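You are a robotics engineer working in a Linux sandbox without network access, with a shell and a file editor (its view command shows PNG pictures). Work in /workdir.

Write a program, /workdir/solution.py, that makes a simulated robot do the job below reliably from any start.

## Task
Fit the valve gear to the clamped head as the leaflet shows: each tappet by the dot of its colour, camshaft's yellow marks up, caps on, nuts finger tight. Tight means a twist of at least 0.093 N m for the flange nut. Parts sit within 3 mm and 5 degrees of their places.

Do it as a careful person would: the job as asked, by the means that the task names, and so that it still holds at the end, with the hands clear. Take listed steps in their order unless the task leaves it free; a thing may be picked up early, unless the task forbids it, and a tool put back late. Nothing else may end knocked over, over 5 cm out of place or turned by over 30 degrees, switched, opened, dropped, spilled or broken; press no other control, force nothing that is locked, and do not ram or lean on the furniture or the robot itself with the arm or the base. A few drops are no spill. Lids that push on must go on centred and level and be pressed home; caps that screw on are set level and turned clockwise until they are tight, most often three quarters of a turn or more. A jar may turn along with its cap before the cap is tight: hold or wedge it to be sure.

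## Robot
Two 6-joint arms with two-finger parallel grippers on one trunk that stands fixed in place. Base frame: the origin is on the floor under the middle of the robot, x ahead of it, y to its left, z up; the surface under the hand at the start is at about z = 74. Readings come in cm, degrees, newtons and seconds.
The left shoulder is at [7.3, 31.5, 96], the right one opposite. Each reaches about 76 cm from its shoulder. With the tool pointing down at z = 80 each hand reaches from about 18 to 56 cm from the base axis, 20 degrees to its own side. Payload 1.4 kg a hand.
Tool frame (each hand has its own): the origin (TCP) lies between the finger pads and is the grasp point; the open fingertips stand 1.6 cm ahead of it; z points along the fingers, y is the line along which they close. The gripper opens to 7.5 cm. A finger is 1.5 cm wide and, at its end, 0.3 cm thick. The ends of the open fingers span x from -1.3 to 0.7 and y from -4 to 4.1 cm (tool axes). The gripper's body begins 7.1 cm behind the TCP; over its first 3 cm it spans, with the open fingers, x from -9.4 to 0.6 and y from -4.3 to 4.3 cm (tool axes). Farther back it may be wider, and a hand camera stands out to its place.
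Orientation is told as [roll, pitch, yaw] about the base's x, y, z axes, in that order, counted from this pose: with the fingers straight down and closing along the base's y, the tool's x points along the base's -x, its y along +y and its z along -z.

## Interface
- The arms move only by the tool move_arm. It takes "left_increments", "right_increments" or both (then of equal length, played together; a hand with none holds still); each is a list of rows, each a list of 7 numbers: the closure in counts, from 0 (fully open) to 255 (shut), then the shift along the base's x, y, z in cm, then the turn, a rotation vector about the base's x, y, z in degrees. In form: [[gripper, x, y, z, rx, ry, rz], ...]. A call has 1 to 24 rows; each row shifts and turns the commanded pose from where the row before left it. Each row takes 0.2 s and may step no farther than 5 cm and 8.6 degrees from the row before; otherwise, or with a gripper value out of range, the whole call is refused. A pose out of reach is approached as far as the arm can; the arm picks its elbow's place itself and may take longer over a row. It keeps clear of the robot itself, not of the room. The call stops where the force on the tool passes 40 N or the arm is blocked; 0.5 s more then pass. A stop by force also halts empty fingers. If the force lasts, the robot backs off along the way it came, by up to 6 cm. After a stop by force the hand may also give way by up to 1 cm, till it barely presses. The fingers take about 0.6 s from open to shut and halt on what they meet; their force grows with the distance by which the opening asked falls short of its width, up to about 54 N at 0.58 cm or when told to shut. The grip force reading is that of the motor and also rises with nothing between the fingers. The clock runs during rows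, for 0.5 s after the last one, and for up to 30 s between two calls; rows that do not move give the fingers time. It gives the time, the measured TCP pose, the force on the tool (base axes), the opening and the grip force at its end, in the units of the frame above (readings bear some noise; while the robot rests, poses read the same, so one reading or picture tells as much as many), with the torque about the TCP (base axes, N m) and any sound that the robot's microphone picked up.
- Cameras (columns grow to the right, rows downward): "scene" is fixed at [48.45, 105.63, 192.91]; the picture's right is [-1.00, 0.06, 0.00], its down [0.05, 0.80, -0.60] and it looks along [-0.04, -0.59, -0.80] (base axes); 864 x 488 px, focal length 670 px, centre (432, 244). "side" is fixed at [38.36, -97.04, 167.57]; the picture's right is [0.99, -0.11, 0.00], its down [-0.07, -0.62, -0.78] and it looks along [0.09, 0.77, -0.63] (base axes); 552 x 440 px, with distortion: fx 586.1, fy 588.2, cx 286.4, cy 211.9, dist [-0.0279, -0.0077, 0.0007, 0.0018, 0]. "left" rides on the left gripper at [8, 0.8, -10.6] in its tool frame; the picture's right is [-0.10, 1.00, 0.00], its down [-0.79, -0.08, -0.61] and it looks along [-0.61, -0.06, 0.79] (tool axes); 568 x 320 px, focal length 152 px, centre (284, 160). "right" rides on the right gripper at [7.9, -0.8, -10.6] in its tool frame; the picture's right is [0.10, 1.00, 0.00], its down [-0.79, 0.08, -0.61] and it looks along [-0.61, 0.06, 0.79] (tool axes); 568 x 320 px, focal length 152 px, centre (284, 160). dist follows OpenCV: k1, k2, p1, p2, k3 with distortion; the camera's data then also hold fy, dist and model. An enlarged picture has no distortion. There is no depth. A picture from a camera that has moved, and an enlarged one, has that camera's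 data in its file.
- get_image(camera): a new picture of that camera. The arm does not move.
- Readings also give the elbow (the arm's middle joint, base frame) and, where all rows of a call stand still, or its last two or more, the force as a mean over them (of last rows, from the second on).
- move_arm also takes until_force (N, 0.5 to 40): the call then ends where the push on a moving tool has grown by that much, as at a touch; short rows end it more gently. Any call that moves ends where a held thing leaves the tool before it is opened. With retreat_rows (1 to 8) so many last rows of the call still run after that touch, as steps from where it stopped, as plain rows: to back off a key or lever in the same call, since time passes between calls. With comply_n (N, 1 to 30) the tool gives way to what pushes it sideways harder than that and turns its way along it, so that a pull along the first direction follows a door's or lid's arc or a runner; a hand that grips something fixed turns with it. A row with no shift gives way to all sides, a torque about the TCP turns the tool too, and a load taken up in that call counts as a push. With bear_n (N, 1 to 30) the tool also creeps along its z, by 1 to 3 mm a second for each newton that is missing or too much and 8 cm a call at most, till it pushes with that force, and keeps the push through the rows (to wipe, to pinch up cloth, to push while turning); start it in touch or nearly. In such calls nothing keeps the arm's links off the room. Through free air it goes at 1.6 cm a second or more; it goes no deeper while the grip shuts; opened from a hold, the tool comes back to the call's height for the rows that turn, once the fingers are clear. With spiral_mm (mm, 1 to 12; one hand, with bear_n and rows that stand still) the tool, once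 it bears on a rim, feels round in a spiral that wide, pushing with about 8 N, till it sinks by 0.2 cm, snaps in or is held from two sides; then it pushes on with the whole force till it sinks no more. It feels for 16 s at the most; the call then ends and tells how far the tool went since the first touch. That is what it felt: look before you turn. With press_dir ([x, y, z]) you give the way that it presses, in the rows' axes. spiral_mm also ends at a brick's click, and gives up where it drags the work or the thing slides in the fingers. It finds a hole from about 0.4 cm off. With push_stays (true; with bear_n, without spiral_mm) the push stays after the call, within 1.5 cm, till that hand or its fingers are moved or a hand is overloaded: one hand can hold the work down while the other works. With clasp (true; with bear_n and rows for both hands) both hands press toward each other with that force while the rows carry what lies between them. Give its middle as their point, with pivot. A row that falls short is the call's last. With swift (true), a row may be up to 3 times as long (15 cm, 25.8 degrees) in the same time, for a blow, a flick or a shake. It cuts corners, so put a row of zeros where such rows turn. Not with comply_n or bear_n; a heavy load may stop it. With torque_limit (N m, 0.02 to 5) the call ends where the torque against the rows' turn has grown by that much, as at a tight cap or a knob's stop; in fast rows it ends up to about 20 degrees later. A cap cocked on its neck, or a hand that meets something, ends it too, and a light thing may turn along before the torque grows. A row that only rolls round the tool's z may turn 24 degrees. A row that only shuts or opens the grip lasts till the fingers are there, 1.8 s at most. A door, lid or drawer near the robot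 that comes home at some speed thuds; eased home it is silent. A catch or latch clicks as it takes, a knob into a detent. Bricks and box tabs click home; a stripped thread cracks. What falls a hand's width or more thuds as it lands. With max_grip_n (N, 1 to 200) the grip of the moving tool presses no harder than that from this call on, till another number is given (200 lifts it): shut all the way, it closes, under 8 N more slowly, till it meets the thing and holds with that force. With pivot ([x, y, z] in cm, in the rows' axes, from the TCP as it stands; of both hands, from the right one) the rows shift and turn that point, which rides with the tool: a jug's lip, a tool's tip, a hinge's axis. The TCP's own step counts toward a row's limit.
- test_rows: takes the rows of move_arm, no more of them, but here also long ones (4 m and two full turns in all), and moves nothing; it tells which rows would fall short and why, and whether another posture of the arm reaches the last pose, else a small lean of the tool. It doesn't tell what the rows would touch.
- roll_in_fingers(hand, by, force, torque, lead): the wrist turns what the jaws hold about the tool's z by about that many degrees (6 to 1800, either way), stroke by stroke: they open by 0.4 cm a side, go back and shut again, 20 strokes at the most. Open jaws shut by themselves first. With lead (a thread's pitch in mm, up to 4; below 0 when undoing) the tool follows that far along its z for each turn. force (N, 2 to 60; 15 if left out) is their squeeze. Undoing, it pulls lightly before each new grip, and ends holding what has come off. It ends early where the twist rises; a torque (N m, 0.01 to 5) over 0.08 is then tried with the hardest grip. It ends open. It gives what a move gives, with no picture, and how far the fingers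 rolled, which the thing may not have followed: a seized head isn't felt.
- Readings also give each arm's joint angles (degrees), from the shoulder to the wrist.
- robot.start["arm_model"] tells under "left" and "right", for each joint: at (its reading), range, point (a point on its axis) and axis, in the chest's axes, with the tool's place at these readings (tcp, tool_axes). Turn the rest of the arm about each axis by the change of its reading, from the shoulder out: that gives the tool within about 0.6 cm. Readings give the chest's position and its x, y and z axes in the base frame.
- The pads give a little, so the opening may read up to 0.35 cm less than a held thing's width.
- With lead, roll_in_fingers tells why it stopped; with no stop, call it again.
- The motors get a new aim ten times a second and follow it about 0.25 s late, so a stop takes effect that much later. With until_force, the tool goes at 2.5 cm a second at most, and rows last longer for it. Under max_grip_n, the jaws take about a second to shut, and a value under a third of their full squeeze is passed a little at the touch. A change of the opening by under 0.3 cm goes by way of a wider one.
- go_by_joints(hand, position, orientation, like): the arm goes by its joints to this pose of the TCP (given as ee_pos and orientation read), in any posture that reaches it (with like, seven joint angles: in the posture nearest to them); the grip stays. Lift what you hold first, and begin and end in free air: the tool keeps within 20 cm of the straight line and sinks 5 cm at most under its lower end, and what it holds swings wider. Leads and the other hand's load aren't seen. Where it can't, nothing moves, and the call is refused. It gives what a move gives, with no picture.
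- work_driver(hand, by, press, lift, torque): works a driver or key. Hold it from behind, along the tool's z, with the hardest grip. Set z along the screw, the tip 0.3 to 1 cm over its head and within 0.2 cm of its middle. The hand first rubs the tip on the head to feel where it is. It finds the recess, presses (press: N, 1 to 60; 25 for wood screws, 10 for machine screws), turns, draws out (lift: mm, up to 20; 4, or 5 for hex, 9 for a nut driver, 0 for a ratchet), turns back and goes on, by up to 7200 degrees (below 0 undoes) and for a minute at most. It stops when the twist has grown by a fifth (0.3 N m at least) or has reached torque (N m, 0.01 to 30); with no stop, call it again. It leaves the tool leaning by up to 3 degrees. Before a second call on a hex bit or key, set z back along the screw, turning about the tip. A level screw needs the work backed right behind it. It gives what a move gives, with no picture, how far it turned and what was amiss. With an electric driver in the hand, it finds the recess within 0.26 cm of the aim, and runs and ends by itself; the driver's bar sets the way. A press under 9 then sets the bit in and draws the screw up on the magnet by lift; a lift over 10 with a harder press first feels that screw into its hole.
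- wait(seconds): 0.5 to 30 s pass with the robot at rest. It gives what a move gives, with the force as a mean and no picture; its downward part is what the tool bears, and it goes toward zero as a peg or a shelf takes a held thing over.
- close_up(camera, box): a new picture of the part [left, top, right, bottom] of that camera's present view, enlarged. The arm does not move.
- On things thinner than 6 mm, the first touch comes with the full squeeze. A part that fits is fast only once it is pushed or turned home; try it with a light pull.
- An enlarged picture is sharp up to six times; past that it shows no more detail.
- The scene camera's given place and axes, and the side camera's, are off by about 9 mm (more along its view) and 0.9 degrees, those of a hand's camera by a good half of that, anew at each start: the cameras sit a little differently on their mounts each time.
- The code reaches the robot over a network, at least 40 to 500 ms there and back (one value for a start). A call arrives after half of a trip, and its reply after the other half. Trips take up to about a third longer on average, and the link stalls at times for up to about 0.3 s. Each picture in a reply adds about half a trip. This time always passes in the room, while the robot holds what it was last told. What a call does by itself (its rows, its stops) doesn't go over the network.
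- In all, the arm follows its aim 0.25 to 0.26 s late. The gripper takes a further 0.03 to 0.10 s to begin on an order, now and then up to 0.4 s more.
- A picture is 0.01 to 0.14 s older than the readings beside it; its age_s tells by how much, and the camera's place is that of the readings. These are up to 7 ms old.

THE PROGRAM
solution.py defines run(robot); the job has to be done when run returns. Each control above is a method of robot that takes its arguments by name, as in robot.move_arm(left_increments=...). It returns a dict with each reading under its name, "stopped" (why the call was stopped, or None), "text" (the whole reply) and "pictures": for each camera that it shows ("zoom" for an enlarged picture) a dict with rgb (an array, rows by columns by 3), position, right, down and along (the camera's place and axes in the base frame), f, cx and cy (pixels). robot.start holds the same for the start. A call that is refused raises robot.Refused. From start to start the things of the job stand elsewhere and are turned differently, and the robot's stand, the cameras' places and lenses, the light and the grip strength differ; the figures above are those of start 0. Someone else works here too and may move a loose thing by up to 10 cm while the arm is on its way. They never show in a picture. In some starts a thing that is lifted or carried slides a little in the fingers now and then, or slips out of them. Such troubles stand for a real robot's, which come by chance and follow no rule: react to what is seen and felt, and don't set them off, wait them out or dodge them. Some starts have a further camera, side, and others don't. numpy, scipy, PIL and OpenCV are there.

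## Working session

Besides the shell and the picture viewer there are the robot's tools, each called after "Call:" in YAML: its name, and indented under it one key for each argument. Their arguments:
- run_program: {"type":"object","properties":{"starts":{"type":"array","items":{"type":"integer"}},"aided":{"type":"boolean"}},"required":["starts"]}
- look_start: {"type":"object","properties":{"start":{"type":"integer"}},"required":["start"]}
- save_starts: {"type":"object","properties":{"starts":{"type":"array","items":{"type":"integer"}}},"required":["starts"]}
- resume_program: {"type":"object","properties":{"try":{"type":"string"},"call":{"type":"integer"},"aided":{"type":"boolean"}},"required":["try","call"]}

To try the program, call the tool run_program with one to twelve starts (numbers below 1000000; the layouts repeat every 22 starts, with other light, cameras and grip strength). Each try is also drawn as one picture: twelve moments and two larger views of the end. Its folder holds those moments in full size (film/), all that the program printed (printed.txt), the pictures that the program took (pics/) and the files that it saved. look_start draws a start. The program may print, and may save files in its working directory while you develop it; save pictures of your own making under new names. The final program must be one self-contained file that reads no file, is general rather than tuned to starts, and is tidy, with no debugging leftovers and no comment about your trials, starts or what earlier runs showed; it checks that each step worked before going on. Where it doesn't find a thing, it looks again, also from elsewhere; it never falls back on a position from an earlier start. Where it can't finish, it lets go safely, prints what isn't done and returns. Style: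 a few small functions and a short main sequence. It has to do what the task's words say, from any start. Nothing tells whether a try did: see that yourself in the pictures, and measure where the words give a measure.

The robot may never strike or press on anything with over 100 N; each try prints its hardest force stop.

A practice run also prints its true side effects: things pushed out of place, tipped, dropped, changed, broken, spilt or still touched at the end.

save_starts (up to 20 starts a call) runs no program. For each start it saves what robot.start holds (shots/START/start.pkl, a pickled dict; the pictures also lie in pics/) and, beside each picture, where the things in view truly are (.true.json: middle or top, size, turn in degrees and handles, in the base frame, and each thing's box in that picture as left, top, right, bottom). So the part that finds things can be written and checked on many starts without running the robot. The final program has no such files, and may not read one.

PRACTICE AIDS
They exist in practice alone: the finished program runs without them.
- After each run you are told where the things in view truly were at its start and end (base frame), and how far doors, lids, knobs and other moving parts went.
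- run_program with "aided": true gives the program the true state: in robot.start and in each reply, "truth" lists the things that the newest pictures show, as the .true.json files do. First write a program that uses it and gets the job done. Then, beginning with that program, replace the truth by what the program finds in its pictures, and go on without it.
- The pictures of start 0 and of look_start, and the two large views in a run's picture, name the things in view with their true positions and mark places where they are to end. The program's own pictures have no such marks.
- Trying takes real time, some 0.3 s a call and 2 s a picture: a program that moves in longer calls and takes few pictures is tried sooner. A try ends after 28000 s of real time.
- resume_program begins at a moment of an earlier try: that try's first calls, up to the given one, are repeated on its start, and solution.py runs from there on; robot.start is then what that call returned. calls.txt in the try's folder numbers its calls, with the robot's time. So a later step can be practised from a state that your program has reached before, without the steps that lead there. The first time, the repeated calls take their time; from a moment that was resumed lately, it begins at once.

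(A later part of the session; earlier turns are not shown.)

Call:
run_program:
  starts: [7,29,15,37,18,40,14,10,6,4,0,21]

```text
start 7: the program ran to its end; ended at 584 s after 368 calls; force stops 0; side effects: none; picture: runs/032_start7/film.png
truly, at the start (base frame, cm): camshaft middle [36.5, 4.3, 77.9], turned -90.0 degrees; silver tappet middle [32.2, 37.4, 75.3], turned -98.0 degrees; black tappet middle [40.8, 31.1, 75.3], turned -87.0 degrees; black tappet middle [65.4, 16.8, 75.3], turned 53.0 degrees; silver tappet middle [34.1, 44.7, 75.3], turned -89.0 degrees; silver tappet middle [53.1, 49.6, 75.3], turned -121.0 degrees; black tappet middle [41.4, 40.0, 75.3], turned -121.0 degrees; black tappet middle [71.7, 39.5, 75.3], turned -157.0 degrees; silver tappet middle [64.2, 29.8, 75.3], turned -13.0 degrees; camshaft cap middle [61.1, -22.4, 75.0], turned -56.0 degrees; camshaft cap middle [66.7, -33.7, 75.0], turned -24.0 degrees; camshaft cap middle [56.3, -42.5, 75.0], turned 142.0 degrees; flange nut middle [41.9, -16.9, 74.7], turned 18.0 degrees; flange nut middle [37.9, -22.8, 74.7], turned -90.0 degrees; flange nut middle [45.4, -25.0, 74.7], turned -132.0 degrees; flange nut middle [54.7, -22.5, 74.7], turned -58.0 degrees
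truly, at the end (base frame, cm): camshaft middle [53.5, 4.4, 85.0], turned -90.0 degrees; silver tappet middle [32.2, 37.5, 75.3], turned -98.0 degrees; black tappet middle [40.8, 31.1, 75.3], turned -87.0 degrees; black tappet middle [30.2, -12.6, 75.3], turned -6.0 degrees; silver tappet middle [34.1, 44.7, 75.3], turned -89.0 degrees; silver tappet middle [53.1, 49.6, 75.3], turned -121.0 degrees; black tappet middle [41.4, 40.0, 75.3], turned -121.0 degrees; black tappet middle [71.7, 39.5, 75.3], turned -157.0 degrees; silver tappet middle [64.2, 29.8, 75.3], turned -13.0 degrees; camshaft cap middle [36.5, -12.9, 75.0], turned 0.0 degrees; camshaft cap middle [66.7, -33.7, 75.0], turned -24.0 degrees; camshaft cap middle [56.3, -42.5, 75.0], turned 142.0 degrees; flange nut middle [41.9, -16.9, 74.7], turned 18.0 degrees; flange nut middle [37.9, -22.8, 74.7], turned -90.0 degrees; flange nut middle [45.4, -25.0, 74.7], turned -132.0 degrees; flange nut middle [54.8, -22.5, 74.7], turned -57.0 degrees
72 hard it stood differently from how it had seemed

start 29: the program ran to its end; ended at 376 s after 234 calls; force stops 0; side effects: none; picture: runs/032_start29/film.png
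truly, at the start (base frame, cm): camshaft middle [36.5, 4.3, 77.9], turned -90.0 degrees; silver tappet middle [32.2, 37.4, 75.3], turned -98.0 degrees; black tappet middle [40.8, 31.1, 75.3], turned -87.0 degrees; black tappet middle [65.4, 16.8, 75.3], turned 53.0 degrees; silver tappet middle [34.1, 44.7, 75.3], turned -89.0 degrees; silver tappet middle [53.1, 49.6, 75.3], turned -121.0 degrees; black tappet middle [41.4, 40.0, 75.3], turned -121.0 degrees; black tappet middle [71.7, 39.5, 75.3], turned -157.0 degrees; silver tappet middle [64.2, 29.8, 75.3], turned -13.0 degrees; camshaft cap middle [61.1, -22.4, 75.0], turned -56.0 degrees; camshaft cap middle [66.7, -33.7, 75.0], turned -24.0 degrees; camshaft cap middle [56.3, -42.5, 75.0], turned 142.0 degrees; flange nut middle [41.9, -16.9, 74.7], turned 18.0 degrees; flange nut middle [37.9, -22.8, 74.7], turned -90.0 degrees; flange nut middle [45.4, -25.0, 74.7], turned -132.0 degrees; flange nut middle [54.7, -22.5, 74.7], turned -58.0 degrees
truly, at the end (base frame, cm): camshaft middle [53.5, 4.4, 85.0], turned -90.0 degrees; silver tappet middle [34.0, -24.1, 75.6], turned -1.0 degrees; black tappet middle [40.8, 31.1, 75.3], turned -87.0 degrees; black tappet middle [49.0, -1.0, 83.3], turned 32.0 degrees; silver tappet middle [34.1, 44.7, 75.3], turned -89.0 degrees; silver tappet middle [53.1, 49.6, 75.3], turned -121.0 degrees; black tappet middle [41.4, 40.0, 75.3], turned -121.0 degrees; black tappet middle [71.7, 39.5, 75.3], turned -157.0 degrees; silver tappet middle [64.2, 29.8, 75.3], turned -13.0 degrees; camshaft cap middle [61.1, -22.4, 75.0], turned -56.0 degrees; camshaft cap middle [66.7, -33.7, 75.0], turned -24.0 degrees; camshaft cap middle [56.3, -42.5, 75.0], turned 142.0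 degrees; flange nut middle [41.9, -16.9, 74.7], turned 18.0 degrees; flange nut middle [37.9, -22.8, 74.7], turned -90.0 degrees; flange nut middle [45.4, -25.0, 74.7], turned -132.0 degrees; flange nut middle [54.7, -22.5, 74.7], turned -58.0 degrees
69 hard it stood differently from how it had seemed
70 hard no hand could reach one
218 tumble it wasn't where it had been seen
227 tumble it wasn't where it had been seen

start 15: the program ran to its end; ended at 784 s after 437 calls; force stops 0; side effects: none; picture: runs/032_start15/film.png
truly, at the start (base frame, cm): camshaft middle [36.5, 4.3, 77.9], turned -90.0 degrees; silver tappet middle [42.4, 31.6, 75.3], turned 55.0 degrees; black tappet middle [32.1, 36.0, 75.3], turned 50.0 degrees; black tappet middle [63.6, 21.1, 75.3], turned -73.0 degrees; silver tappet middle [35.0, 41.7, 75.3], turned 79.0 degrees; silver tappet middle [53.9, 50.4, 75.3], turned 132.0 degrees; black tappet middle [55.8, 33.3, 75.3], turned -70.0 degrees; black tappet middle [55.9, 41.0, 75.3], turned -132.0 degrees; silver tappet middle [63.8, 29.5, 75.3], turned 73.0 degrees; camshaft cap middle [68.7, -21.2, 75.0], turned 140.0 degrees; camshaft cap middle [65.2, -34.6, 75.0], turned 30.0 degrees; camshaft cap middle [56.5, -36.9, 75.0], turned 121.0 degrees; flange nut middle [30.0, -14.6, 74.7], turned -58.0 degrees; flange nut middle [44.6, -17.1, 74.7], turned -110.0 degrees; flange nut middle [42.7, -21.8, 74.7], turned -50.0 degrees; flange nut middle [58.6, -29.9, 74.7], turned -40.0 degrees
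truly, at the end (base frame, cm): camshaft middle [53.5, 4.3, 85.0], turned -90.0 degrees; silver tappet middle [42.4, 31.6, 75.3], turned 55.0 degrees; black tappet middle [32.1, 36.0, 75.3], turned 50.0 degrees; black tappet middle [63.6, 21.1, 75.3], turned -73.0 degrees; silver tappet middle [35.0, 41.7, 75.3], turned 79.0 degrees; silver tappet middle [53.9, 50.4, 75.3], turned 132.0 degrees; black tappet middle [55.8, 33.3, 75.3], turned -70.0 degrees; black tappet middle [51.6, -32.3, 75.3], turned 66.0 degrees; silver tappet middle [63.8, 29.5, 75.3], turned 73.0 degrees; camshaft cap middle [68.7, -21.2, 75.0], turned 140.0 degrees; camshaft cap middle [65.2, -34.6, 75.0], turned 30.0 degrees; camshaft cap middle [56.5, -36.9, 75.0], turned 121.0 degrees; flange nut middle [30.0, -14.6, 74.7], turned -58.0 degrees; flange nut middle [44.6, -17.1, 74.7], turned -110.0 degrees; flange nut middle [36.6, -13.0, 74.7], turned -35.0 degrees; flange nut middle [58.6, -29.9, 74.7], turned -40.0 degrees
78 hard it couldn't be seen well enough
90 hard it couldn't be seen well enough
102 hard it couldn't be seen well enough
116 hard something was in the hand's way
129 hard it couldn't be seen well enough

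start 37: the program ran to its end; ended at 531 s after 340 calls; force stops 0; side effects: none; picture: runs/032_start37/film.png
truly, at the start (base frame, cm): camshaft middle [36.5, 4.3, 77.9], turned -90.0 degrees; silver tappet middle [42.4, 31.6, 75.3], turned 55.0 degrees; black tappet middle [32.1, 36.0, 75.3], turned 50.0 degrees; black tappet middle [63.6, 21.1, 75.3], turned -73.0 degrees; silver tappet middle [35.0, 41.7, 75.3], turned 79.0 degrees; silver tappet middle [53.9, 50.4, 75.3], turned 132.0 degrees; black tappet middle [55.8, 33.3, 75.3], turned -70.0 degrees; black tappet middle [55.9, 41.0, 75.3], turned -132.0 degrees; silver tappet middle [63.8, 29.5, 75.3], turned 73.0 degrees; camshaft cap middle [68.7, -21.2, 75.0], turned 140.0 degrees; camshaft cap middle [65.2, -34.6, 75.0], turned 30.0 degrees; camshaft cap middle [56.5, -36.9, 75.0], turned 121.0 degrees; flange nut middle [30.0, -14.6, 74.7], turned -58.0 degrees; flange nut middle [44.6, -17.1, 74.7], turned -110.0 degrees; flange nut middle [42.7, -21.8, 74.7], turned -50.0 degrees; flange nut middle [58.6, -29.9, 74.7], turned -40.0 degrees
truly, at the end (base frame, cm): camshaft middle [53.5, 4.2, 85.0], turned -90.0 degrees; silver tappet middle [42.4, 31.6, 75.3], turned 55.0 degrees; black tappet middle [32.1, 36.0, 75.3], turned 50.0 degrees; black tappet middle [63.6, 21.1, 75.3], turned -73.0 degrees; silver tappet middle [35.0, 41.7, 75.3], turned 79.0 degrees; silver tappet middle [53.9, 50.4, 75.3], turned 132.0 degrees; black tappet middle [55.8, 33.3, 75.3], turned -70.0 degrees; black tappet middle [55.9, 41.0, 75.3], turned -132.0 degrees; silver tappet middle [63.8, 29.5, 75.3], turned 73.0 degrees; camshaft cap middle [68.7, -21.2, 75.0], turned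 140.0 degrees; camshaft cap middle [65.2, -34.6, 75.0], turned 30.0 degrees; camshaft cap middle [33.8, -24.2, 77.8], turned 30.0 degrees; flange nut middle [30.0, -14.6, 74.7], turned -58.0 degrees; flange nut middle [44.6, -17.1, 74.7], turned -110.0 degrees; flange nut middle [42.7, -21.8, 74.7], turned -50.0 degrees; flange nut middle [58.6, -29.9, 74.7], turned -40.0 degrees
102 hard it couldn't be seen well enough
114 hard it couldn't be seen well enough
126 hard it couldn't be seen well enough
138 hard it couldn't be seen well enough
150 hard it couldn't be seen well enough
332 tumble something was in the hand's way

start 18: the program ran to its end; ended at 426 s after 263 calls; force stops 0; side effects: none; picture: runs/032_start18/film.png
truly, at the start (base frame, cm): camshaft middle [31.5, -20.7, 77.9], turned -90.0 degrees; silver tappet middle [37.4, -2.1, 75.3], turned 124.0 degrees; black tappet middle [26.5, 10.8, 75.3], turned 84.0 degrees; black tappet middle [48.5, 5.6, 75.3], turned -10.0 degrees; silver tappet middle [32.4, 7.3, 75.3], turned -64.0 degrees; silver tappet middle [56.3, 17.7, 75.3], turned 61.0 degrees; black tappet middle [42.6, 10.7, 75.3], turned 32.0 degrees; black tappet middle [74.4, 6.7, 75.3], turned 109.0 degrees; silver tappet middle [57.5, 6.3, 75.3], turned 125.0 degrees; camshaft cap middle [60.5, -49.5, 75.0], turned -22.0 degrees; camshaft cap middle [49.1, -56.5, 75.0], turned -33.0 degrees; camshaft cap middle [49.8, -67.1, 75.0], turned -156.0 degrees; flange nut middle [47.5, -46.0, 74.7], turned 155.0 degrees; flange nut middle [40.2, -43.4, 74.7], turned -53.0 degrees; flange nut middle [42.6, -50.3, 74.7], turned -75.0 degrees; flange nut middle [37.6, -56.4, 74.7], turned 107.0 degrees
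truly, at the end (base frame, cm): camshaft middle [31.5, -20.7, 77.9], turned -90.0 degrees; silver tappet middle [37.4, -2.1, 75.3], turned 124.0 degrees; black tappet middle [26.5, 10.8, 75.3], turned 84.0 degrees; black tappet middle [48.5, 5.6, 75.3], turned -10.0 degrees; silver tappet middle [32.4, 7.3, 75.3], turned -64.0 degrees; silver tappet middle [56.3, 17.7, 75.3], turned 61.0 degrees; black tappet middle [42.6, 10.7, 75.3], turned 32.0 degrees; black tappet middle [74.4, 6.7, 75.3], turned 109.0 degrees; silver tappet middle [57.5, 6.3, 75.3], turned 125.0 degrees; camshaft cap middle [60.5, -49.5, 75.0], turned -22.0 degrees; camshaft cap middle [37.6, 9.1, 75.0], turned 180.0 degrees; camshaft cap middle [49.8, -67.1, 75.0], turned -156.0 degrees; flange nut middle [47.5, -46.0, 74.7], turned 155.0 degrees; flange nut middle [40.2, -43.4, 74.7], turned -53.0 degrees; flange nut middle [42.6, -50.3, 74.7], turned -75.0 degrees; flange nut middle [37.6, -56.4, 74.7], turned 107.0 degrees
84 hard no hand could reach one
84 hard no hand could reach one
84 hard no hand could reach one
84 hard no hand could reach one
84 hard no hand could reach one

start 40: the program ran to its end; ended at 326 s after 186 calls; force stops 0; side effects: cam nut4 is still touched; picture: runs/032_start40/film.png
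truly, at the start (base frame, cm): camshaft middle [31.5, -20.7, 77.9], turned -90.0 degrees; silver tappet middle [37.4, -2.1, 75.3], turned 124.0 degrees; black tappet middle [26.5, 10.7, 75.3], turned 84.0 degrees; black tappet middle [48.5, 5.6, 75.3], turned -10.0 degrees; silver tappet middle [32.4, 7.3, 75.3], turned -64.0 degrees; silver tappet middle [56.3, 17.7, 75.3], turned 61.0 degrees; black tappet middle [42.6, 10.7, 75.3], turned 31.0 degrees; black tappet middle [74.4, 6.7, 75.3], turned 109.0 degrees; silver tappet middle [57.5, 6.3, 75.3], turned 125.0 degrees; camshaft cap middle [60.4, -49.6, 75.0], turned -22.0 degrees; camshaft cap middle [49.1, -56.5, 75.0], turned -33.0 degrees; camshaft cap middle [49.8, -67.1, 75.0], turned -156.0 degrees; flange nut middle [47.5, -46.0, 74.7], turned 155.0 degrees; flange nut middle [40.2, -43.5, 74.7], turned -53.0 degrees; flange nut middle [42.6, -50.3, 74.7], turned -75.0 degrees; flange nut middle [37.6, -56.4, 74.7], turned 107.0 degrees
truly, at the end (base frame, cm): camshaft middle [31.5, -20.7, 77.9], turned -90.0 degrees; silver tappet middle [37.4, -2.1, 75.3], turned 124.0 degrees; black tappet middle [26.5, 10.7, 75.3], turned 84.0 degrees; black tappet middle [48.5, 5.6, 75.3], turned -10.0 degrees; silver tappet middle [37.9, 17.5, 75.5], turned -180.0 degrees; silver tappet middle [56.3, 17.7, 75.3], turned 61.0 degrees; black tappet middle [42.6, 10.7, 75.3], turned 31.0 degrees; black tappet middle [74.4, 6.7, 75.3], turned 109.0 degrees; silver tappet middle [57.5, 6.3, 75.3], turned 125.0 degrees; camshaft cap middle [60.4, -49.6, 75.0], turned -22.0 degrees; camshaft cap middle [49.1, -56.5, 75.0], turned -33.0 degrees; camshaft cap middle [49.8, -67.1, 75.0], turned -156.0 degrees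; flange nut middle [47.5, -46.0, 74.7], turned 155.0 degrees; flange nut middle [40.2, -43.5, 74.7], turned -53.0 degrees; flange nut middle [42.6, -50.3, 74.7], turned -75.0 degrees; flange nut middle [23.1, -53.3, 98.8], turned -41.0 degrees
85 hard no hand could reach one
85 hard no hand could reach one
85 hard no hand could reach one
85 hard no hand could reach one
85 hard no hand could reach one
118 tumble it wasn't where it had been seen
176 tumble something was in the hand's way

start 14: the program ran to its end; ended at 436 s after 259 calls; force stops 0; side effects: none; picture: runs/032_start14/film.png
truly, at the start (base frame, cm): camshaft middle [26.1, 4.7, 76.0], turned 89.0 degrees; silver tappet middle [27.7, 35.7, 75.3], turned 104.0 degrees; black tappet middle [33.7, 43.2, 75.3], turned -27.0 degrees; black tappet middle [46.8, 31.1, 75.3], turned 60.0 degrees; silver tappet middle [44.4, 41.8, 75.3], turned -44.0 degrees; silver tappet middle [50.5, 40.0, 75.3], turned -128.0 degrees; black tappet middle [37.5, 17.4, 75.3], turned 10.0 degrees; black tappet middle [59.1, 38.3, 75.3], turned -128.0 degrees; silver tappet middle [57.1, 32.3, 75.3], turned 121.0 degrees; camshaft cap middle [51.3, -26.4, 75.0], turned -118.0 degrees; camshaft cap middle [69.1, -26.8, 75.0], turned 55.0 degrees; camshaft cap middle [57.9, -41.1, 75.0], turned -12.0 degrees; flange nut middle [28.0, -21.3, 74.7], turned 122.0 degrees; flange nut middle [45.8, -18.9, 74.7], turned 32.0 degrees; flange nut middle [39.5, -19.4, 74.7], turned -100.0 degrees; flange nut middle [34.2, -19.4, 74.7], turned -34.0 degrees
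truly, at the end (base frame, cm): camshaft middle [26.1, 4.7, 76.0], turned 89.0 degrees; silver tappet middle [27.7, 35.7, 75.3], turned 104.0 degrees; black tappet middle [36.7, 34.0, 75.6], turned -150.0 degrees; black tappet middle [46.8, 31.1, 75.3], turned 60.0 degrees; silver tappet middle [44.4, 41.8, 75.3], turned -44.0 degrees; silver tappet middle [50.5, 40.0, 75.3], turned -128.0 degrees; black tappet middle [37.5, 17.4, 75.3], turned 10.0 degrees; black tappet middle [59.1, 38.3, 75.3], turned -128.0 degrees; silver tappet middle [57.1, 32.3, 75.3], turned 121.0 degrees; camshaft cap middle [51.3, -26.4, 75.0], turned -118.0 degrees; camshaft cap middle [69.1, -26.8, 75.0], turned 55.0 degrees; camshaft cap middle [57.9, -41.1, 75.0], turned -12.0 degrees; flange nut middle [28.0, -21.3, 74.7], turned 122.0 degrees; flange nut middle [31.3, 0.9, 75.3], turned -166.0 degrees; flange nut middle [39.5, -19.4, 74.7], turned -100.0 degrees; flange nut middle [34.2, -19.4, 74.7], turned -34.0 degrees
138 tumble cannot topple

start 10: the program ran to its end; ended at 235 s after 159 calls; force stops 0; side effects: none; picture: runs/032_start10/film.png
truly, at the start (base frame, cm): camshaft middle [41.5, -0.7, 77.9], turned -90.0 degrees; silver tappet middle [35.9, 13.9, 75.3], turned 128.0 degrees; black tappet middle [38.7, 32.5, 75.3], turned 177.0 degrees; black tappet middle [55.8, 29.0, 75.3], turned -69.0 degrees; silver tappet middle [50.3, 44.7, 75.3], turned -166.0 degrees; silver tappet middle [43.7, 31.1, 75.3], turned -177.0 degrees; black tappet middle [39.2, 25.4, 75.3], turned -95.0 degrees; black tappet middle [70.6, 39.1, 75.3], turned -67.0 degrees; silver tappet middle [66.9, 23.7, 75.3], turned 139.0 degrees; camshaft cap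 middle [67.8, -28.1, 75.0], turned -21.0 degrees; camshaft cap middle [72.6, -45.2, 75.0], turned 19.0 degrees; camshaft cap middle [54.6, -52.5, 75.0], turned -84.0 degrees; flange nut middle [43.8, -29.1, 74.7], turned 88.0 degrees; flange nut middle [40.3, -29.7, 74.7], turned -170.0 degrees; flange nut middle [55.8, -26.9, 74.7], turned -34.0 degrees; flange nut middle [45.5, -38.4, 74.7], turned -62.0 degrees
truly, at the end (base frame, cm): camshaft middle [58.5, -0.6, 85.0], turned -90.0 degrees; silver tappet middle [35.9, 13.9, 75.3], turned 128.0 degrees; black tappet middle [38.7, 32.5, 75.3], turned 177.0 degrees; black tappet middle [55.8, 29.0, 75.3], turned -69.0 degrees; silver tappet middle [50.3, 44.7, 75.3], turned -166.0 degrees; silver tappet middle [43.7, 31.1, 75.3], turned -177.0 degrees; black tappet middle [39.2, 25.4, 75.3], turned -95.0 degrees; black tappet middle [70.6, 39.1, 75.3], turned -67.0 degrees; silver tappet middle [66.9, 23.7, 75.3], turned 139.0 degrees; camshaft cap middle [67.8, -28.1, 75.0], turned -21.0 degrees; camshaft cap middle [72.6, -45.2, 75.0], turned 19.0 degrees; camshaft cap middle [54.6, -52.5, 75.0], turned -84.0 degrees; flange nut middle [43.8, -29.1, 74.7], turned 88.0 degrees; flange nut middle [40.3, -29.7, 74.7], turned -170.0 degrees; flange nut middle [55.8, -26.9, 74.7], turned -34.0 degrees; flange nut middle [45.5, -38.4, 74.7], turned -62.0 degrees
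150 tumble cannot topple

start 6: the program ran to its end; ended at 312 s after 192 calls; force stops 0; side effects: none; picture: runs/032_start6/film.png
truly, at the start (base frame, cm): camshaft middle [36.5, -0.7, 77.9], turned -90.0 degrees; silver tappet middle [39.5, 25.9, 75.3], turned 163.0 degrees; black tappet middle [39.2, 42.1, 75.3], turned 112.0 degrees; black tappet middle [60.0, 26.4, 75.3], turned 111.0 degrees; silver tappet middle [55.3, 35.8, 75.3], turned 41.0 degrees; silver tappet middle [49.6, 45.0, 75.3], turned 152.0 degrees; black tappet middle [48.9, 33.9, 75.3], turned 24.0 degrees; black tappet middle [61.1, 46.1, 75.3], turned 143.0 degrees; silver tappet middle [66.1, 37.0, 75.3], turned 25.0 degrees; camshaft cap middle [63.7, -26.1, 75.0], turned -24.0 degrees; camshaft cap middle [66.1, -36.2, 75.0], turned 113.0 degrees; camshaft cap middle [55.7, -41.8, 75.0], turned 110.0 degrees; flange nut middle [31.5, -16.3, 74.7], turned -84.0 degrees; flange nut middle [37.9, -28.7, 74.7], turned -96.0 degrees; flange nut middle [41.1, -36.4, 74.7], turned -22.0 degrees; flange nut middle [58.7, -34.4, 74.7], turned 11.0 degrees
truly, at the end (base frame, cm): camshaft middle [53.5, -0.7, 85.0], turned -90.0 degrees; silver tappet middle [35.2, -38.0, 75.6], turned -36.0 degrees; black tappet middle [39.2, 42.1, 75.3], turned 112.0 degrees; black tappet middle [60.0, 26.4, 75.3], turned 111.0 degrees; silver tappet middle [55.3, 35.8, 75.3], turned 41.0 degrees; silver tappet middle [49.6, 45.0, 75.3], turned 152.0 degrees; black tappet middle [48.9, 33.9, 75.3], turned 24.0 degrees; black tappet middle [61.1, 46.1, 75.3], turned 143.0 degrees; silver tappet middle [66.1, 37.0, 75.3], turned 25.0 degrees; camshaft cap middle [63.7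, -26.1, 75.0], turned -24.0 degrees; camshaft cap middle [66.1, -36.2, 75.0], turned 113.0 degrees; camshaft cap middle [55.7, -41.8, 75.0], turned 110.0 degrees; flange nut middle [31.5, -16.3, 74.7], turned -84.0 degrees; flange nut middle [37.9, -28.7, 74.7], turned -96.0 degrees; flange nut middle [33.5, -46.3, 74.7], turned -116.0 degrees; flange nut middle [58.7, -34.4, 74.7], turned 11.0 degrees
163 tumble it wasn't where it had been seen
184 tumble something was in the hand's way

start 4: the program ran to its end; ended at 774 s after 425 calls; force stops 0; side effects: none; picture: runs/032_start4/film.png
truly, at the start (base frame, cm): camshaft middle [28.3, 9.1, 76.0], turned -96.0 degrees; silver tappet middle [33.1, 36.5, 75.3], turned -20.0 degrees; black tappet middle [43.4, 50.7, 75.3], turned 46.0 degrees; black tappet middle [52.2, 35.0, 75.3], turned -90.0 degrees; silver tappet middle [50.4, 48.7, 75.3], turned -114.0 degrees; silver tappet middle [52.2, 41.4, 75.3], turned -90.0 degrees; black tappet middle [45.6, 38.2, 75.3], turned 117.0 degrees; black tappet middle [57.6, 42.7, 75.3], turned -67.0 degrees; silver tappet middle [63.2, 35.4, 75.3], turned 170.0 degrees; camshaft cap middle [63.6, -24.3, 75.0], turned 133.0 degrees; camshaft cap middle [57.0, -30.0, 75.0], turned -94.0 degrees; camshaft cap middle [53.6, -42.1, 75.0], turned -179.0 degrees; flange nut middle [43.2, -14.2, 74.7], turned -110.0 degrees; flange nut middle [50.5, -19.5, 74.7], turned 97.0 degrees; flange nut middle [39.7, -28.5, 74.7], turned 165.0 degrees; flange nut middle [47.0, -30.0, 74.7], turned -63.0 degrees
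truly, at the end (base frame, cm): camshaft middle [53.5, 4.1, 85.0], turned -90.0 degrees; silver tappet middle [33.1, 36.5, 75.3], turned -20.0 degrees; black tappet middle [43.4, 50.7, 75.3], turned 46.0 degrees; black tappet middle [52.2, 35.0, 75.3], turned -90.0 degrees; silver tappet middle [50.4, 48.7, 75.3], turned -114.0 degrees; silver tappet middle [52.2, 41.4, 75.3], turned -90.0 degrees; black tappet middle [45.6, 38.2, 75.3], turned 117.0 degrees; black tappet middle [57.6, 42.7, 75.3], turned -67.0 degrees; silver tappet middle [63.2, 35.4, 75.3], turned 170.0 degrees; camshaft cap middle [36.6, 23.1, 75.0], turned 180.0 degrees; camshaft cap middle [57.0, -30.0, 75.0], turned -94.0 degrees; camshaft cap middle [53.6, -42.1, 75.0], turned -179.0 degrees; flange nut middle [43.2, -14.2, 74.7], turned -110.0 degrees; flange nut middle [36.2, -12.8, 74.7], turned 120.0 degrees; flange nut middle [39.7, -28.5, 74.7], turned 165.0 degrees; flange nut middle [47.0, -30.0, 74.7], turned -63.0 degrees
76 hard the fingers didn't close on it properly
161 camshaft at x = 0, y = 0: it stood differently from how it had seemed

start 0: the program ran to its end; ended at 169 s after 133 calls; force stops 0; side effects: none; picture: runs/032_start0/film.png
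truly, at the start (base frame, cm): camshaft middle [36.5, 14.3, 77.9], turned -90.0 degrees; silver tappet middle [42.5, 37.2, 75.3], turned -37.0 degrees; black tappet middle [37.6, 45.9, 75.3], turned 142.0 degrees; black tappet middle [57.1, 41.0, 75.3], turned -111.0 degrees; silver tappet middle [39.4, 60.6, 75.3], turned 156.0 degrees; silver tappet middle [60.7, 47.3, 75.3], turned -120.0 degrees; black tappet middle [52.9, 50.7, 75.3], turned -57.0 degrees; black tappet middle [63.4, 56.7, 75.3], turned -175.0 degrees; silver tappet middle [66.3, 33.5, 75.3], turned 94.0 degrees; camshaft cap middle [58.1, -14.3, 75.0], turned -135.0 degrees; camshaft cap middle [56.6, -26.6, 75.0], turned -51.0 degrees; camshaft cap middle [67.2, -26.9, 75.0], turned 100.0 degrees; flange nut middle [31.6, -6.9, 74.7], turned -83.0 degrees; flange nut middle [50.6, -14.8, 74.7], turned -23.0 degrees; flange nut middle [39.9, -12.5, 74.7], turned 158.0 degrees; flange nut middle [41.8, -19.6, 74.7], turned 83.0 degrees
truly, at the end (base frame, cm): camshaft middle [53.5, 14.3, 85.0], turned -90.0 degrees; silver tappet middle [42.5, 37.2, 75.3], turned -37.0 degrees; black tappet middle [37.6, 45.9, 75.3], turned 142.0 degrees; black tappet middle [57.1, 41.0, 75.3], turned -111.0 degrees; silver tappet middle [39.4, 60.6, 75.3], turned 156.0 degrees; silver tappet middle [60.7, 47.3, 75.3], turned -120.0 degrees; black tappet middle [52.9, 50.7, 75.3], turned -57.0 degrees; black tappet middle [63.4, 56.7, 75.3], turned -175.0 degrees; silver tappet middle [66.3, 33.5, 75.3], turned 94.0 degrees; camshaft cap middle [58.1, -14.3, 75.0], turned -135.0 degrees; camshaft cap middle [56.6, -26.6, 75.0], turned -51.0 degrees; camshaft cap middle [67.2, -26.9, 75.0], turned 100.0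 degrees; flange nut middle [31.6, -6.9, 74.7], turned -83.0 degrees; flange nut middle [50.6, -14.8, 74.7], turned -23.0 degrees; flange nut middle [39.9, -12.5, 74.7], turned 158.0 degrees; flange nut middle [41.8, -19.6, 74.7], turned 83.0 degrees
125 tumble cannot topple

start 21: the program ran to its end; ended at 369 s after 227 calls; force stops 0; side effects: none; picture: runs/032_start21/film.png
truly, at the start (base frame, cm): camshaft middle [36.5, 14.3, 77.9], turned -90.0 degrees; silver tappet middle [31.9, 44.5, 75.3], turned 23.0 degrees; black tappet middle [36.1, 50.0, 75.3], turned 14.0 degrees; black tappet middle [45.4, 43.1, 75.3], turned -23.0 degrees; silver tappet middle [41.9, 53.7, 75.3], turned 117.0 degrees; silver tappet middle [50.3, 53.9, 75.3], turned -63.0 degrees; black tappet middle [41.9, 24.7, 75.3], turned -95.0 degrees; black tappet middle [63.8, 46.9, 75.3], turned 25.0 degrees; silver tappet middle [55.8, 43.8, 75.3], turned 57.0 degrees; camshaft cap middle [73.8, -8.8, 75.0], turned 124.0 degrees; camshaft cap middle [63.8, -11.2, 75.0], turned 180.0 degrees; camshaft cap middle [66.6, -20.5, 75.0], turned -40.0 degrees; flange nut middle [42.6, -3.7, 74.7], turned -180.0 degrees; flange nut middle [50.8, -11.9, 74.7], turned 63.0 degrees; flange nut middle [44.3, -20.4, 74.7], turned 71.0 degrees; flange nut middle [58.7, -19.6, 74.7], turned -65.0 degrees
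truly, at the end (base frame, cm): camshaft middle [53.5, 14.2, 85.0], turned -90.0 degrees; silver tappet middle [31.9, 44.5, 75.3], turned 23.0 degrees; black tappet middle [36.1, 50.0, 75.3], turned 14.0 degrees; black tappet middle [45.4, 43.1, 75.3], turned -23.0 degrees; silver tappet middle [33.8, -14.0, 75.6], turned -150.0 degrees; silver tappet middle [50.3, 53.9, 75.3], turned -63.0 degrees; black tappet middle [42.3, 30.3, 75.3], turned -96.0 degrees; black tappet middle [63.8, 46.9, 75.3], turned 25.0 degrees; silver tappet middle [55.8, 43.8, 75.3], turned 57.0 degrees; camshaft cap middle [73.8, -8.8, 75.0], turned 124.0 degrees; camshaft cap middle [63.8, -11.2, 75.0], turned 180.0 degrees; camshaft cap middle [66.6, -20.5, 75.0], turned -40.0 degrees; flange nut middle [42.6, -3.7, 74.7], turned -180.0 degrees; flange nut middle [50.8, -11.9, 74.7], turned 63.0 degrees; flange nut middle [51.7, -22.1, 74.8], turned -17.0 degrees; flange nut middle [58.7, -19.6, 74.7], turned -65.0 degrees
186 tumble it wasn't where it had been seen
220 tumble cannot topple
```

```bash
cd /workdir; for s in 7 29 15 18 14 4; do echo "== $s"; sed -n '/HARD/,/SEAT\|TOPPLE/p' runs/032_start$s/log.txt | cut -c1-190 | head -42; done
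```

```text
== 7
61 75s HARD (12, 12) 0
61 75s  PICK left black tappet lie 0 [11.89 11.85 -0.    0.   -0.   98.08] loose lean 27 [ -9.  81.  23.  50.  -4. -28.]
65 92s   measure False [ 0.  0.  0. -0. -0. -0.] 
69 96s   measure True [-0.09  0.   -0.01  0.    0.   -0.  ] 0.78
72 101s   measure False [ 0.  0.  0.  0.  0. -0.] 
72 101s   picked RAISED [4.51]
72 101s ## hard it stood differently from how it had seemed
73 104s HARD (12, 12) 1
73 104s  PICK left black tappet lie 0 [11.9  11.76 -0.01 -0.    0.   98.08] loose lean 27 [-12.  78.  26.  49.  -1.   2.]
77 114s   measure False [ 0.  0.  0.  0.  0. -0.] 
81 118s   measure True [-0.05 -0.02 -0.04  0.    0.    0.  ] 0.77
84 123s   measure False [-0.  0.  0. -0.  0. -0.] 
86 125s   measure False [-0.  0.  0. -0.  0. -0.] 
109 157s   glide  23 [ 0.08 -0.01  0.15]
111 160s   picked  [2.95]
111 160s  PUT [-23. -18.   0.   0.   0.  40.]
116 174s   glide  3 [-0.18  0.16  0.02]
118 177s   let go at [-23.07 -18.01   0.18  -0.03   0.03  40.09] 2.95 [-0.01, 0.03, 0.0]
121 182s   put 
121 182s SEAT camshaft at x = 0, y = 0
== 29
58 74s HARD (12, 12) 0
58 74s  PICK left black tappet lie 0 [ 11.92  11.85  -0.     0.     0.   119.81] loose lean 27 [ -9.  81.  23.  50.  -5. -27.]
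62 90s   measure False [-0.  0.  0.  0. -0. -0.] 
66 94s   measure True [-0.08  0.05 -0.02  0.    0.    0.  ] 0.74
69 99s   measure False [0. 0. 0. 0. 0. 0.] 
69 99s   picked RAISED [4.5]
69 99s ## hard it stood differently from how it had seemed
70 101s HARD (12, 12) 1
70 101s ## hard no hand could reach one
71 107s HARD (12, 12) 2
71 107s  PICK left black tappet lie 0 [ 11.91  11.75  -0.02  -0.     0.   119.81] loose lean 27 [-13.  79.  26.  49.   0.  -1.]
75 116s   measure False [0. 0. 0. 0. 0. 0.] 
79 120s   measure True [-0.02  0.02 -0.01  0.    0.   -0.  ] 0.75
82 125s   measure False [ 0.  0.  0.  0.  0. -0.] 
84 127s   measure False [ 0.  0.  0.  0.  0. -0.] 
107 159s   glide  23 [ 0.07 -0.03  0.07]
109 162s   picked  [2.95]
109 162s  PUT [ -4.1  -6.    8.1   0.    0.  100. ]
113 171s   glide  2 [-0.17  0.03 -0.05]
115 174s   let go at [-4.4  -6.    8.    0.39  0.04 99.74] 2.95 [-0.05, -0.03, -0.06]
118 178s   put 
118 178s SEAT camshaft at x = 0, y = 0
== 15
66 81s HARD (10, 16) 0
66 81s  PICK left black tappet lie 0 [10.15 16.15 -0.    0.    0.   84.15] loose lean 24 [ -5.  78.  28.  52. -11.  -5.]
70 104s   measure False [ 0.  0.  0. -0. -0.  0.] 
74 108s   measure False [ 0.  0.  0. -0. -0.  0.] 
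78 114s   measure False [ 0.  0.  0. -0. -0.  0.] 
78 114s   picked RAISED [7.48]
78 114s ## hard it couldn't be seen well enough
78 114s HARD (10, 16) 1
78 114s  PICK left black tappet lie 0 [10.15 16.15 -0.    0.    0.   84.15] loose lean 25 [ -5.  78.  27.  52. -13.  -5.]
82 128s   measure False [ 0.  0.  0. -0. -0.  0.] 
86 132s   measure False [ 0.  0.  0. -0. -0.  0.] 
90 138s   measure False [ 0.  0.  0. -0. -0.  0.] 
90 138s   picked RAISED [7.48]
90 138s ## hard it couldn't be seen well enough
90 138s HARD (10, 16) 2
90 138s  PICK left black tappet lie 0 [10.15 16.15 -0.    0.    0.   84.15] loose lean 24 [ -5.  78.  27.  52. -12.  -5.]
94 151s   measure False [ 0.  0.  0. -0. -0.  0.] 
98 155s   measure False [ 0.  0.  0. -0. -0.  0.] 
102 161s   measure False [ 0.  0.  0. -0. -0.  0.] 
102 161s   picked RAISED [7.48]
102 161s ## hard it couldn't be seen well enough
102 161s HARD (10, 16) 3
102 161s  PICK left black tappet lie 0 [10.15 16.15 -0.    0.    0.   84.15] loose lean 24 [ -5.  78.  27.  52. -12.  -5.]
106 174s   measure False [ 0.  0.  0. -0. -0.  0.] 
110 179s   measure True [-0.04 -0.01  0.    0.    0.   -0.  ] 0.78
113 184s   measure False [-0.  0.  0.  0.  0.  0.] 
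115 186s   measure False [-0.  0.  0.  0.  0.  0.] 
116 188s   glide RAISED 1 [-1.33  0.9   3.21]
116 188s   picked RAISED [4.47]
116 188s ## hard something was in the hand's way
117 191s HARD (10, 16) 4
117 191s  PICK left black tappet lie 0 [10.15 16.11  0.    0.    0.   84.15] loose lean 24 [ -4.  78.  28.  52. -13.  -5.]
121 202s   measure False [-0.  0.  0.  0.  0.  0.] 
125 207s   measure False [-0.  0.  0.  0.  0.  0.] 
129 212s   measure False [-0.  0.  0.  0.  0.  0.] 
129 212s   picked RAISED [7.48]
129 212s ## hard it couldn't be seen well enough
129 212s SEAT camshaft at x = 0, y = 0
== 18
84 97s HARD (26, 27) 0
84 97s ## hard no hand could reach one
84 97s HARD (26, 27) 1
84 97s ## hard no hand could reach one
84 97s HARD (26, 27) 2
84 97s ## hard no hand could reach one
84 97s HARD (26, 27) 3
84 97s ## hard no hand could reach one
84 97s HARD (26, 27) 4
84 97s ## hard no hand could reach one
84 97s TOPPLE 1 13.245623989741052
== 14
84 113s HARD (-2.7, -23.9) 0
84 113s  PICK right nut lie 0 [  -3.22  -23.96   -0.      0.      0.   -160.91] loose lean 9 [  4.  43. 100.  36.  10.  92.]
88 130s   measure True [-0.46 -0.13 -0.03  0.    0.    7.06] 0.86
90 132s   measure True [-0.    0.05  0.   -0.   -0.    4.31] 0.91
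94 138s   glide  4 [-0.05  0.04 -0.02]
96 141s   picked  [1.19]
96 141s  PUT [-17.   -4.    0.5   0.    0.    0. ]
103 155s   glide  4 [0.08 0.1  0.04]
105 158s   let go at [-17.02  -3.95   0.58  -0.03  -0.01   0.01] 1.19 [0.04, -0.02, -0.02]
108 163s   put 
108 163s TOPPLE 1 10.06837736151478
== 4
60 90s HARD (-2.7, -23.9) 0
60 90s  PICK right nut lie 0 [ -3.04 -24.5    0.     0.     0.    97.32] firm lean 10 [ 5. 52. 82. 43. 10. 85.]
63 106s   measure True [ 0.07  0.01 -0.03  0.    0.   -0.31] 0.92
65 108s   measure True [-0.02 -0.02 -0.01 -0.    0.    0.67] 0.91
72 120s   glide  7 [-0.1   0.02  0.64]
73 122s   let go at [ -3.91 -24.57   0.01   1.39   1.15  97.95] 0.0 [-0.04, 0.17, 0.03]
76 127s   picked RAISED [2.7]
76 127s ## hard the fingers didn't close on it properly
77 129s HARD (-2.7, -23.9) 1
77 129s  PICK right nut lie 0 [ -3.94 -24.57   0.02   1.74   0.86  97.63] firm lean 16 [ 3. 53. 82. 45. 16. 83.]
80 133s   measure True [-0.2   0.44 -0.03 -0.06 -0.14 -5.08] 0.77
82 136s   measure True [ 0.03 -0.07 -0.02 -0.06 -0.14 -5.04] 0.87
89 148s   glide  7 [0.08 0.04 0.48]
91 151s   picked  [1.18]
91 151s  PUT [-17. -18.   0.   0.   0. 120.]
100 167s   glide  7 [ 0.07 -0.04  0.06]
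102 171s   let go at [-17.02 -17.95   0.19   0.22  -0.02 120.  ] 1.18 [-0.08, 0.04, 0.03]
105 176s   put 
105 176s SEAT camshaft at x = 0, y = 0
```

```bash
cd /workdir; wc -l src/*.py; ls; ls runs | tail -20; nproc; free -g
```

```text
  256 src/a_geo.py
   49 src/b_kin.py
  193 src/c_shapes.py
  210 src/d_arm.py
  210 src/e_find.py
  123 src/f_plan.py
  394 src/g_bench.py
  344 src/h_job.py
 1779 total
__pycache__
base0.py
cal1.py
cal2.py
cal3.py
dev.py
dims.py
ed.py
exp.py
exp_base.py
exp_cal.py
feas.py
fitarm.py
fitarm2.py
fitfinger.py
geo.py
harness.py
kin.py
lag.py
layouts.py
mk.py
mont.py
pics
plan_test.py
pt.sh
runs
shots
show.py
solution.py
src
start0
t1.py
t10.py
t2.py
t3.py
t4.py
t5.py
t6.py
t7.py
t8.py
t9.py
tmp
trace_job.py
truth.py
viz.py
x1.py
x2.py
030_start1
030_start3
031_start1
031_start16
031_start19
031_start3
031_start4
031_start6
032_start0
032_start10
032_start14
032_start15
032_start18
032_start21
032_start29
032_start37
032_start4
032_start40
032_start6
032_start7
2
               total        used        free      shared  buff/cache   available
Mem:               3           0           3           0           0           3
Swap:              0           0           0
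```

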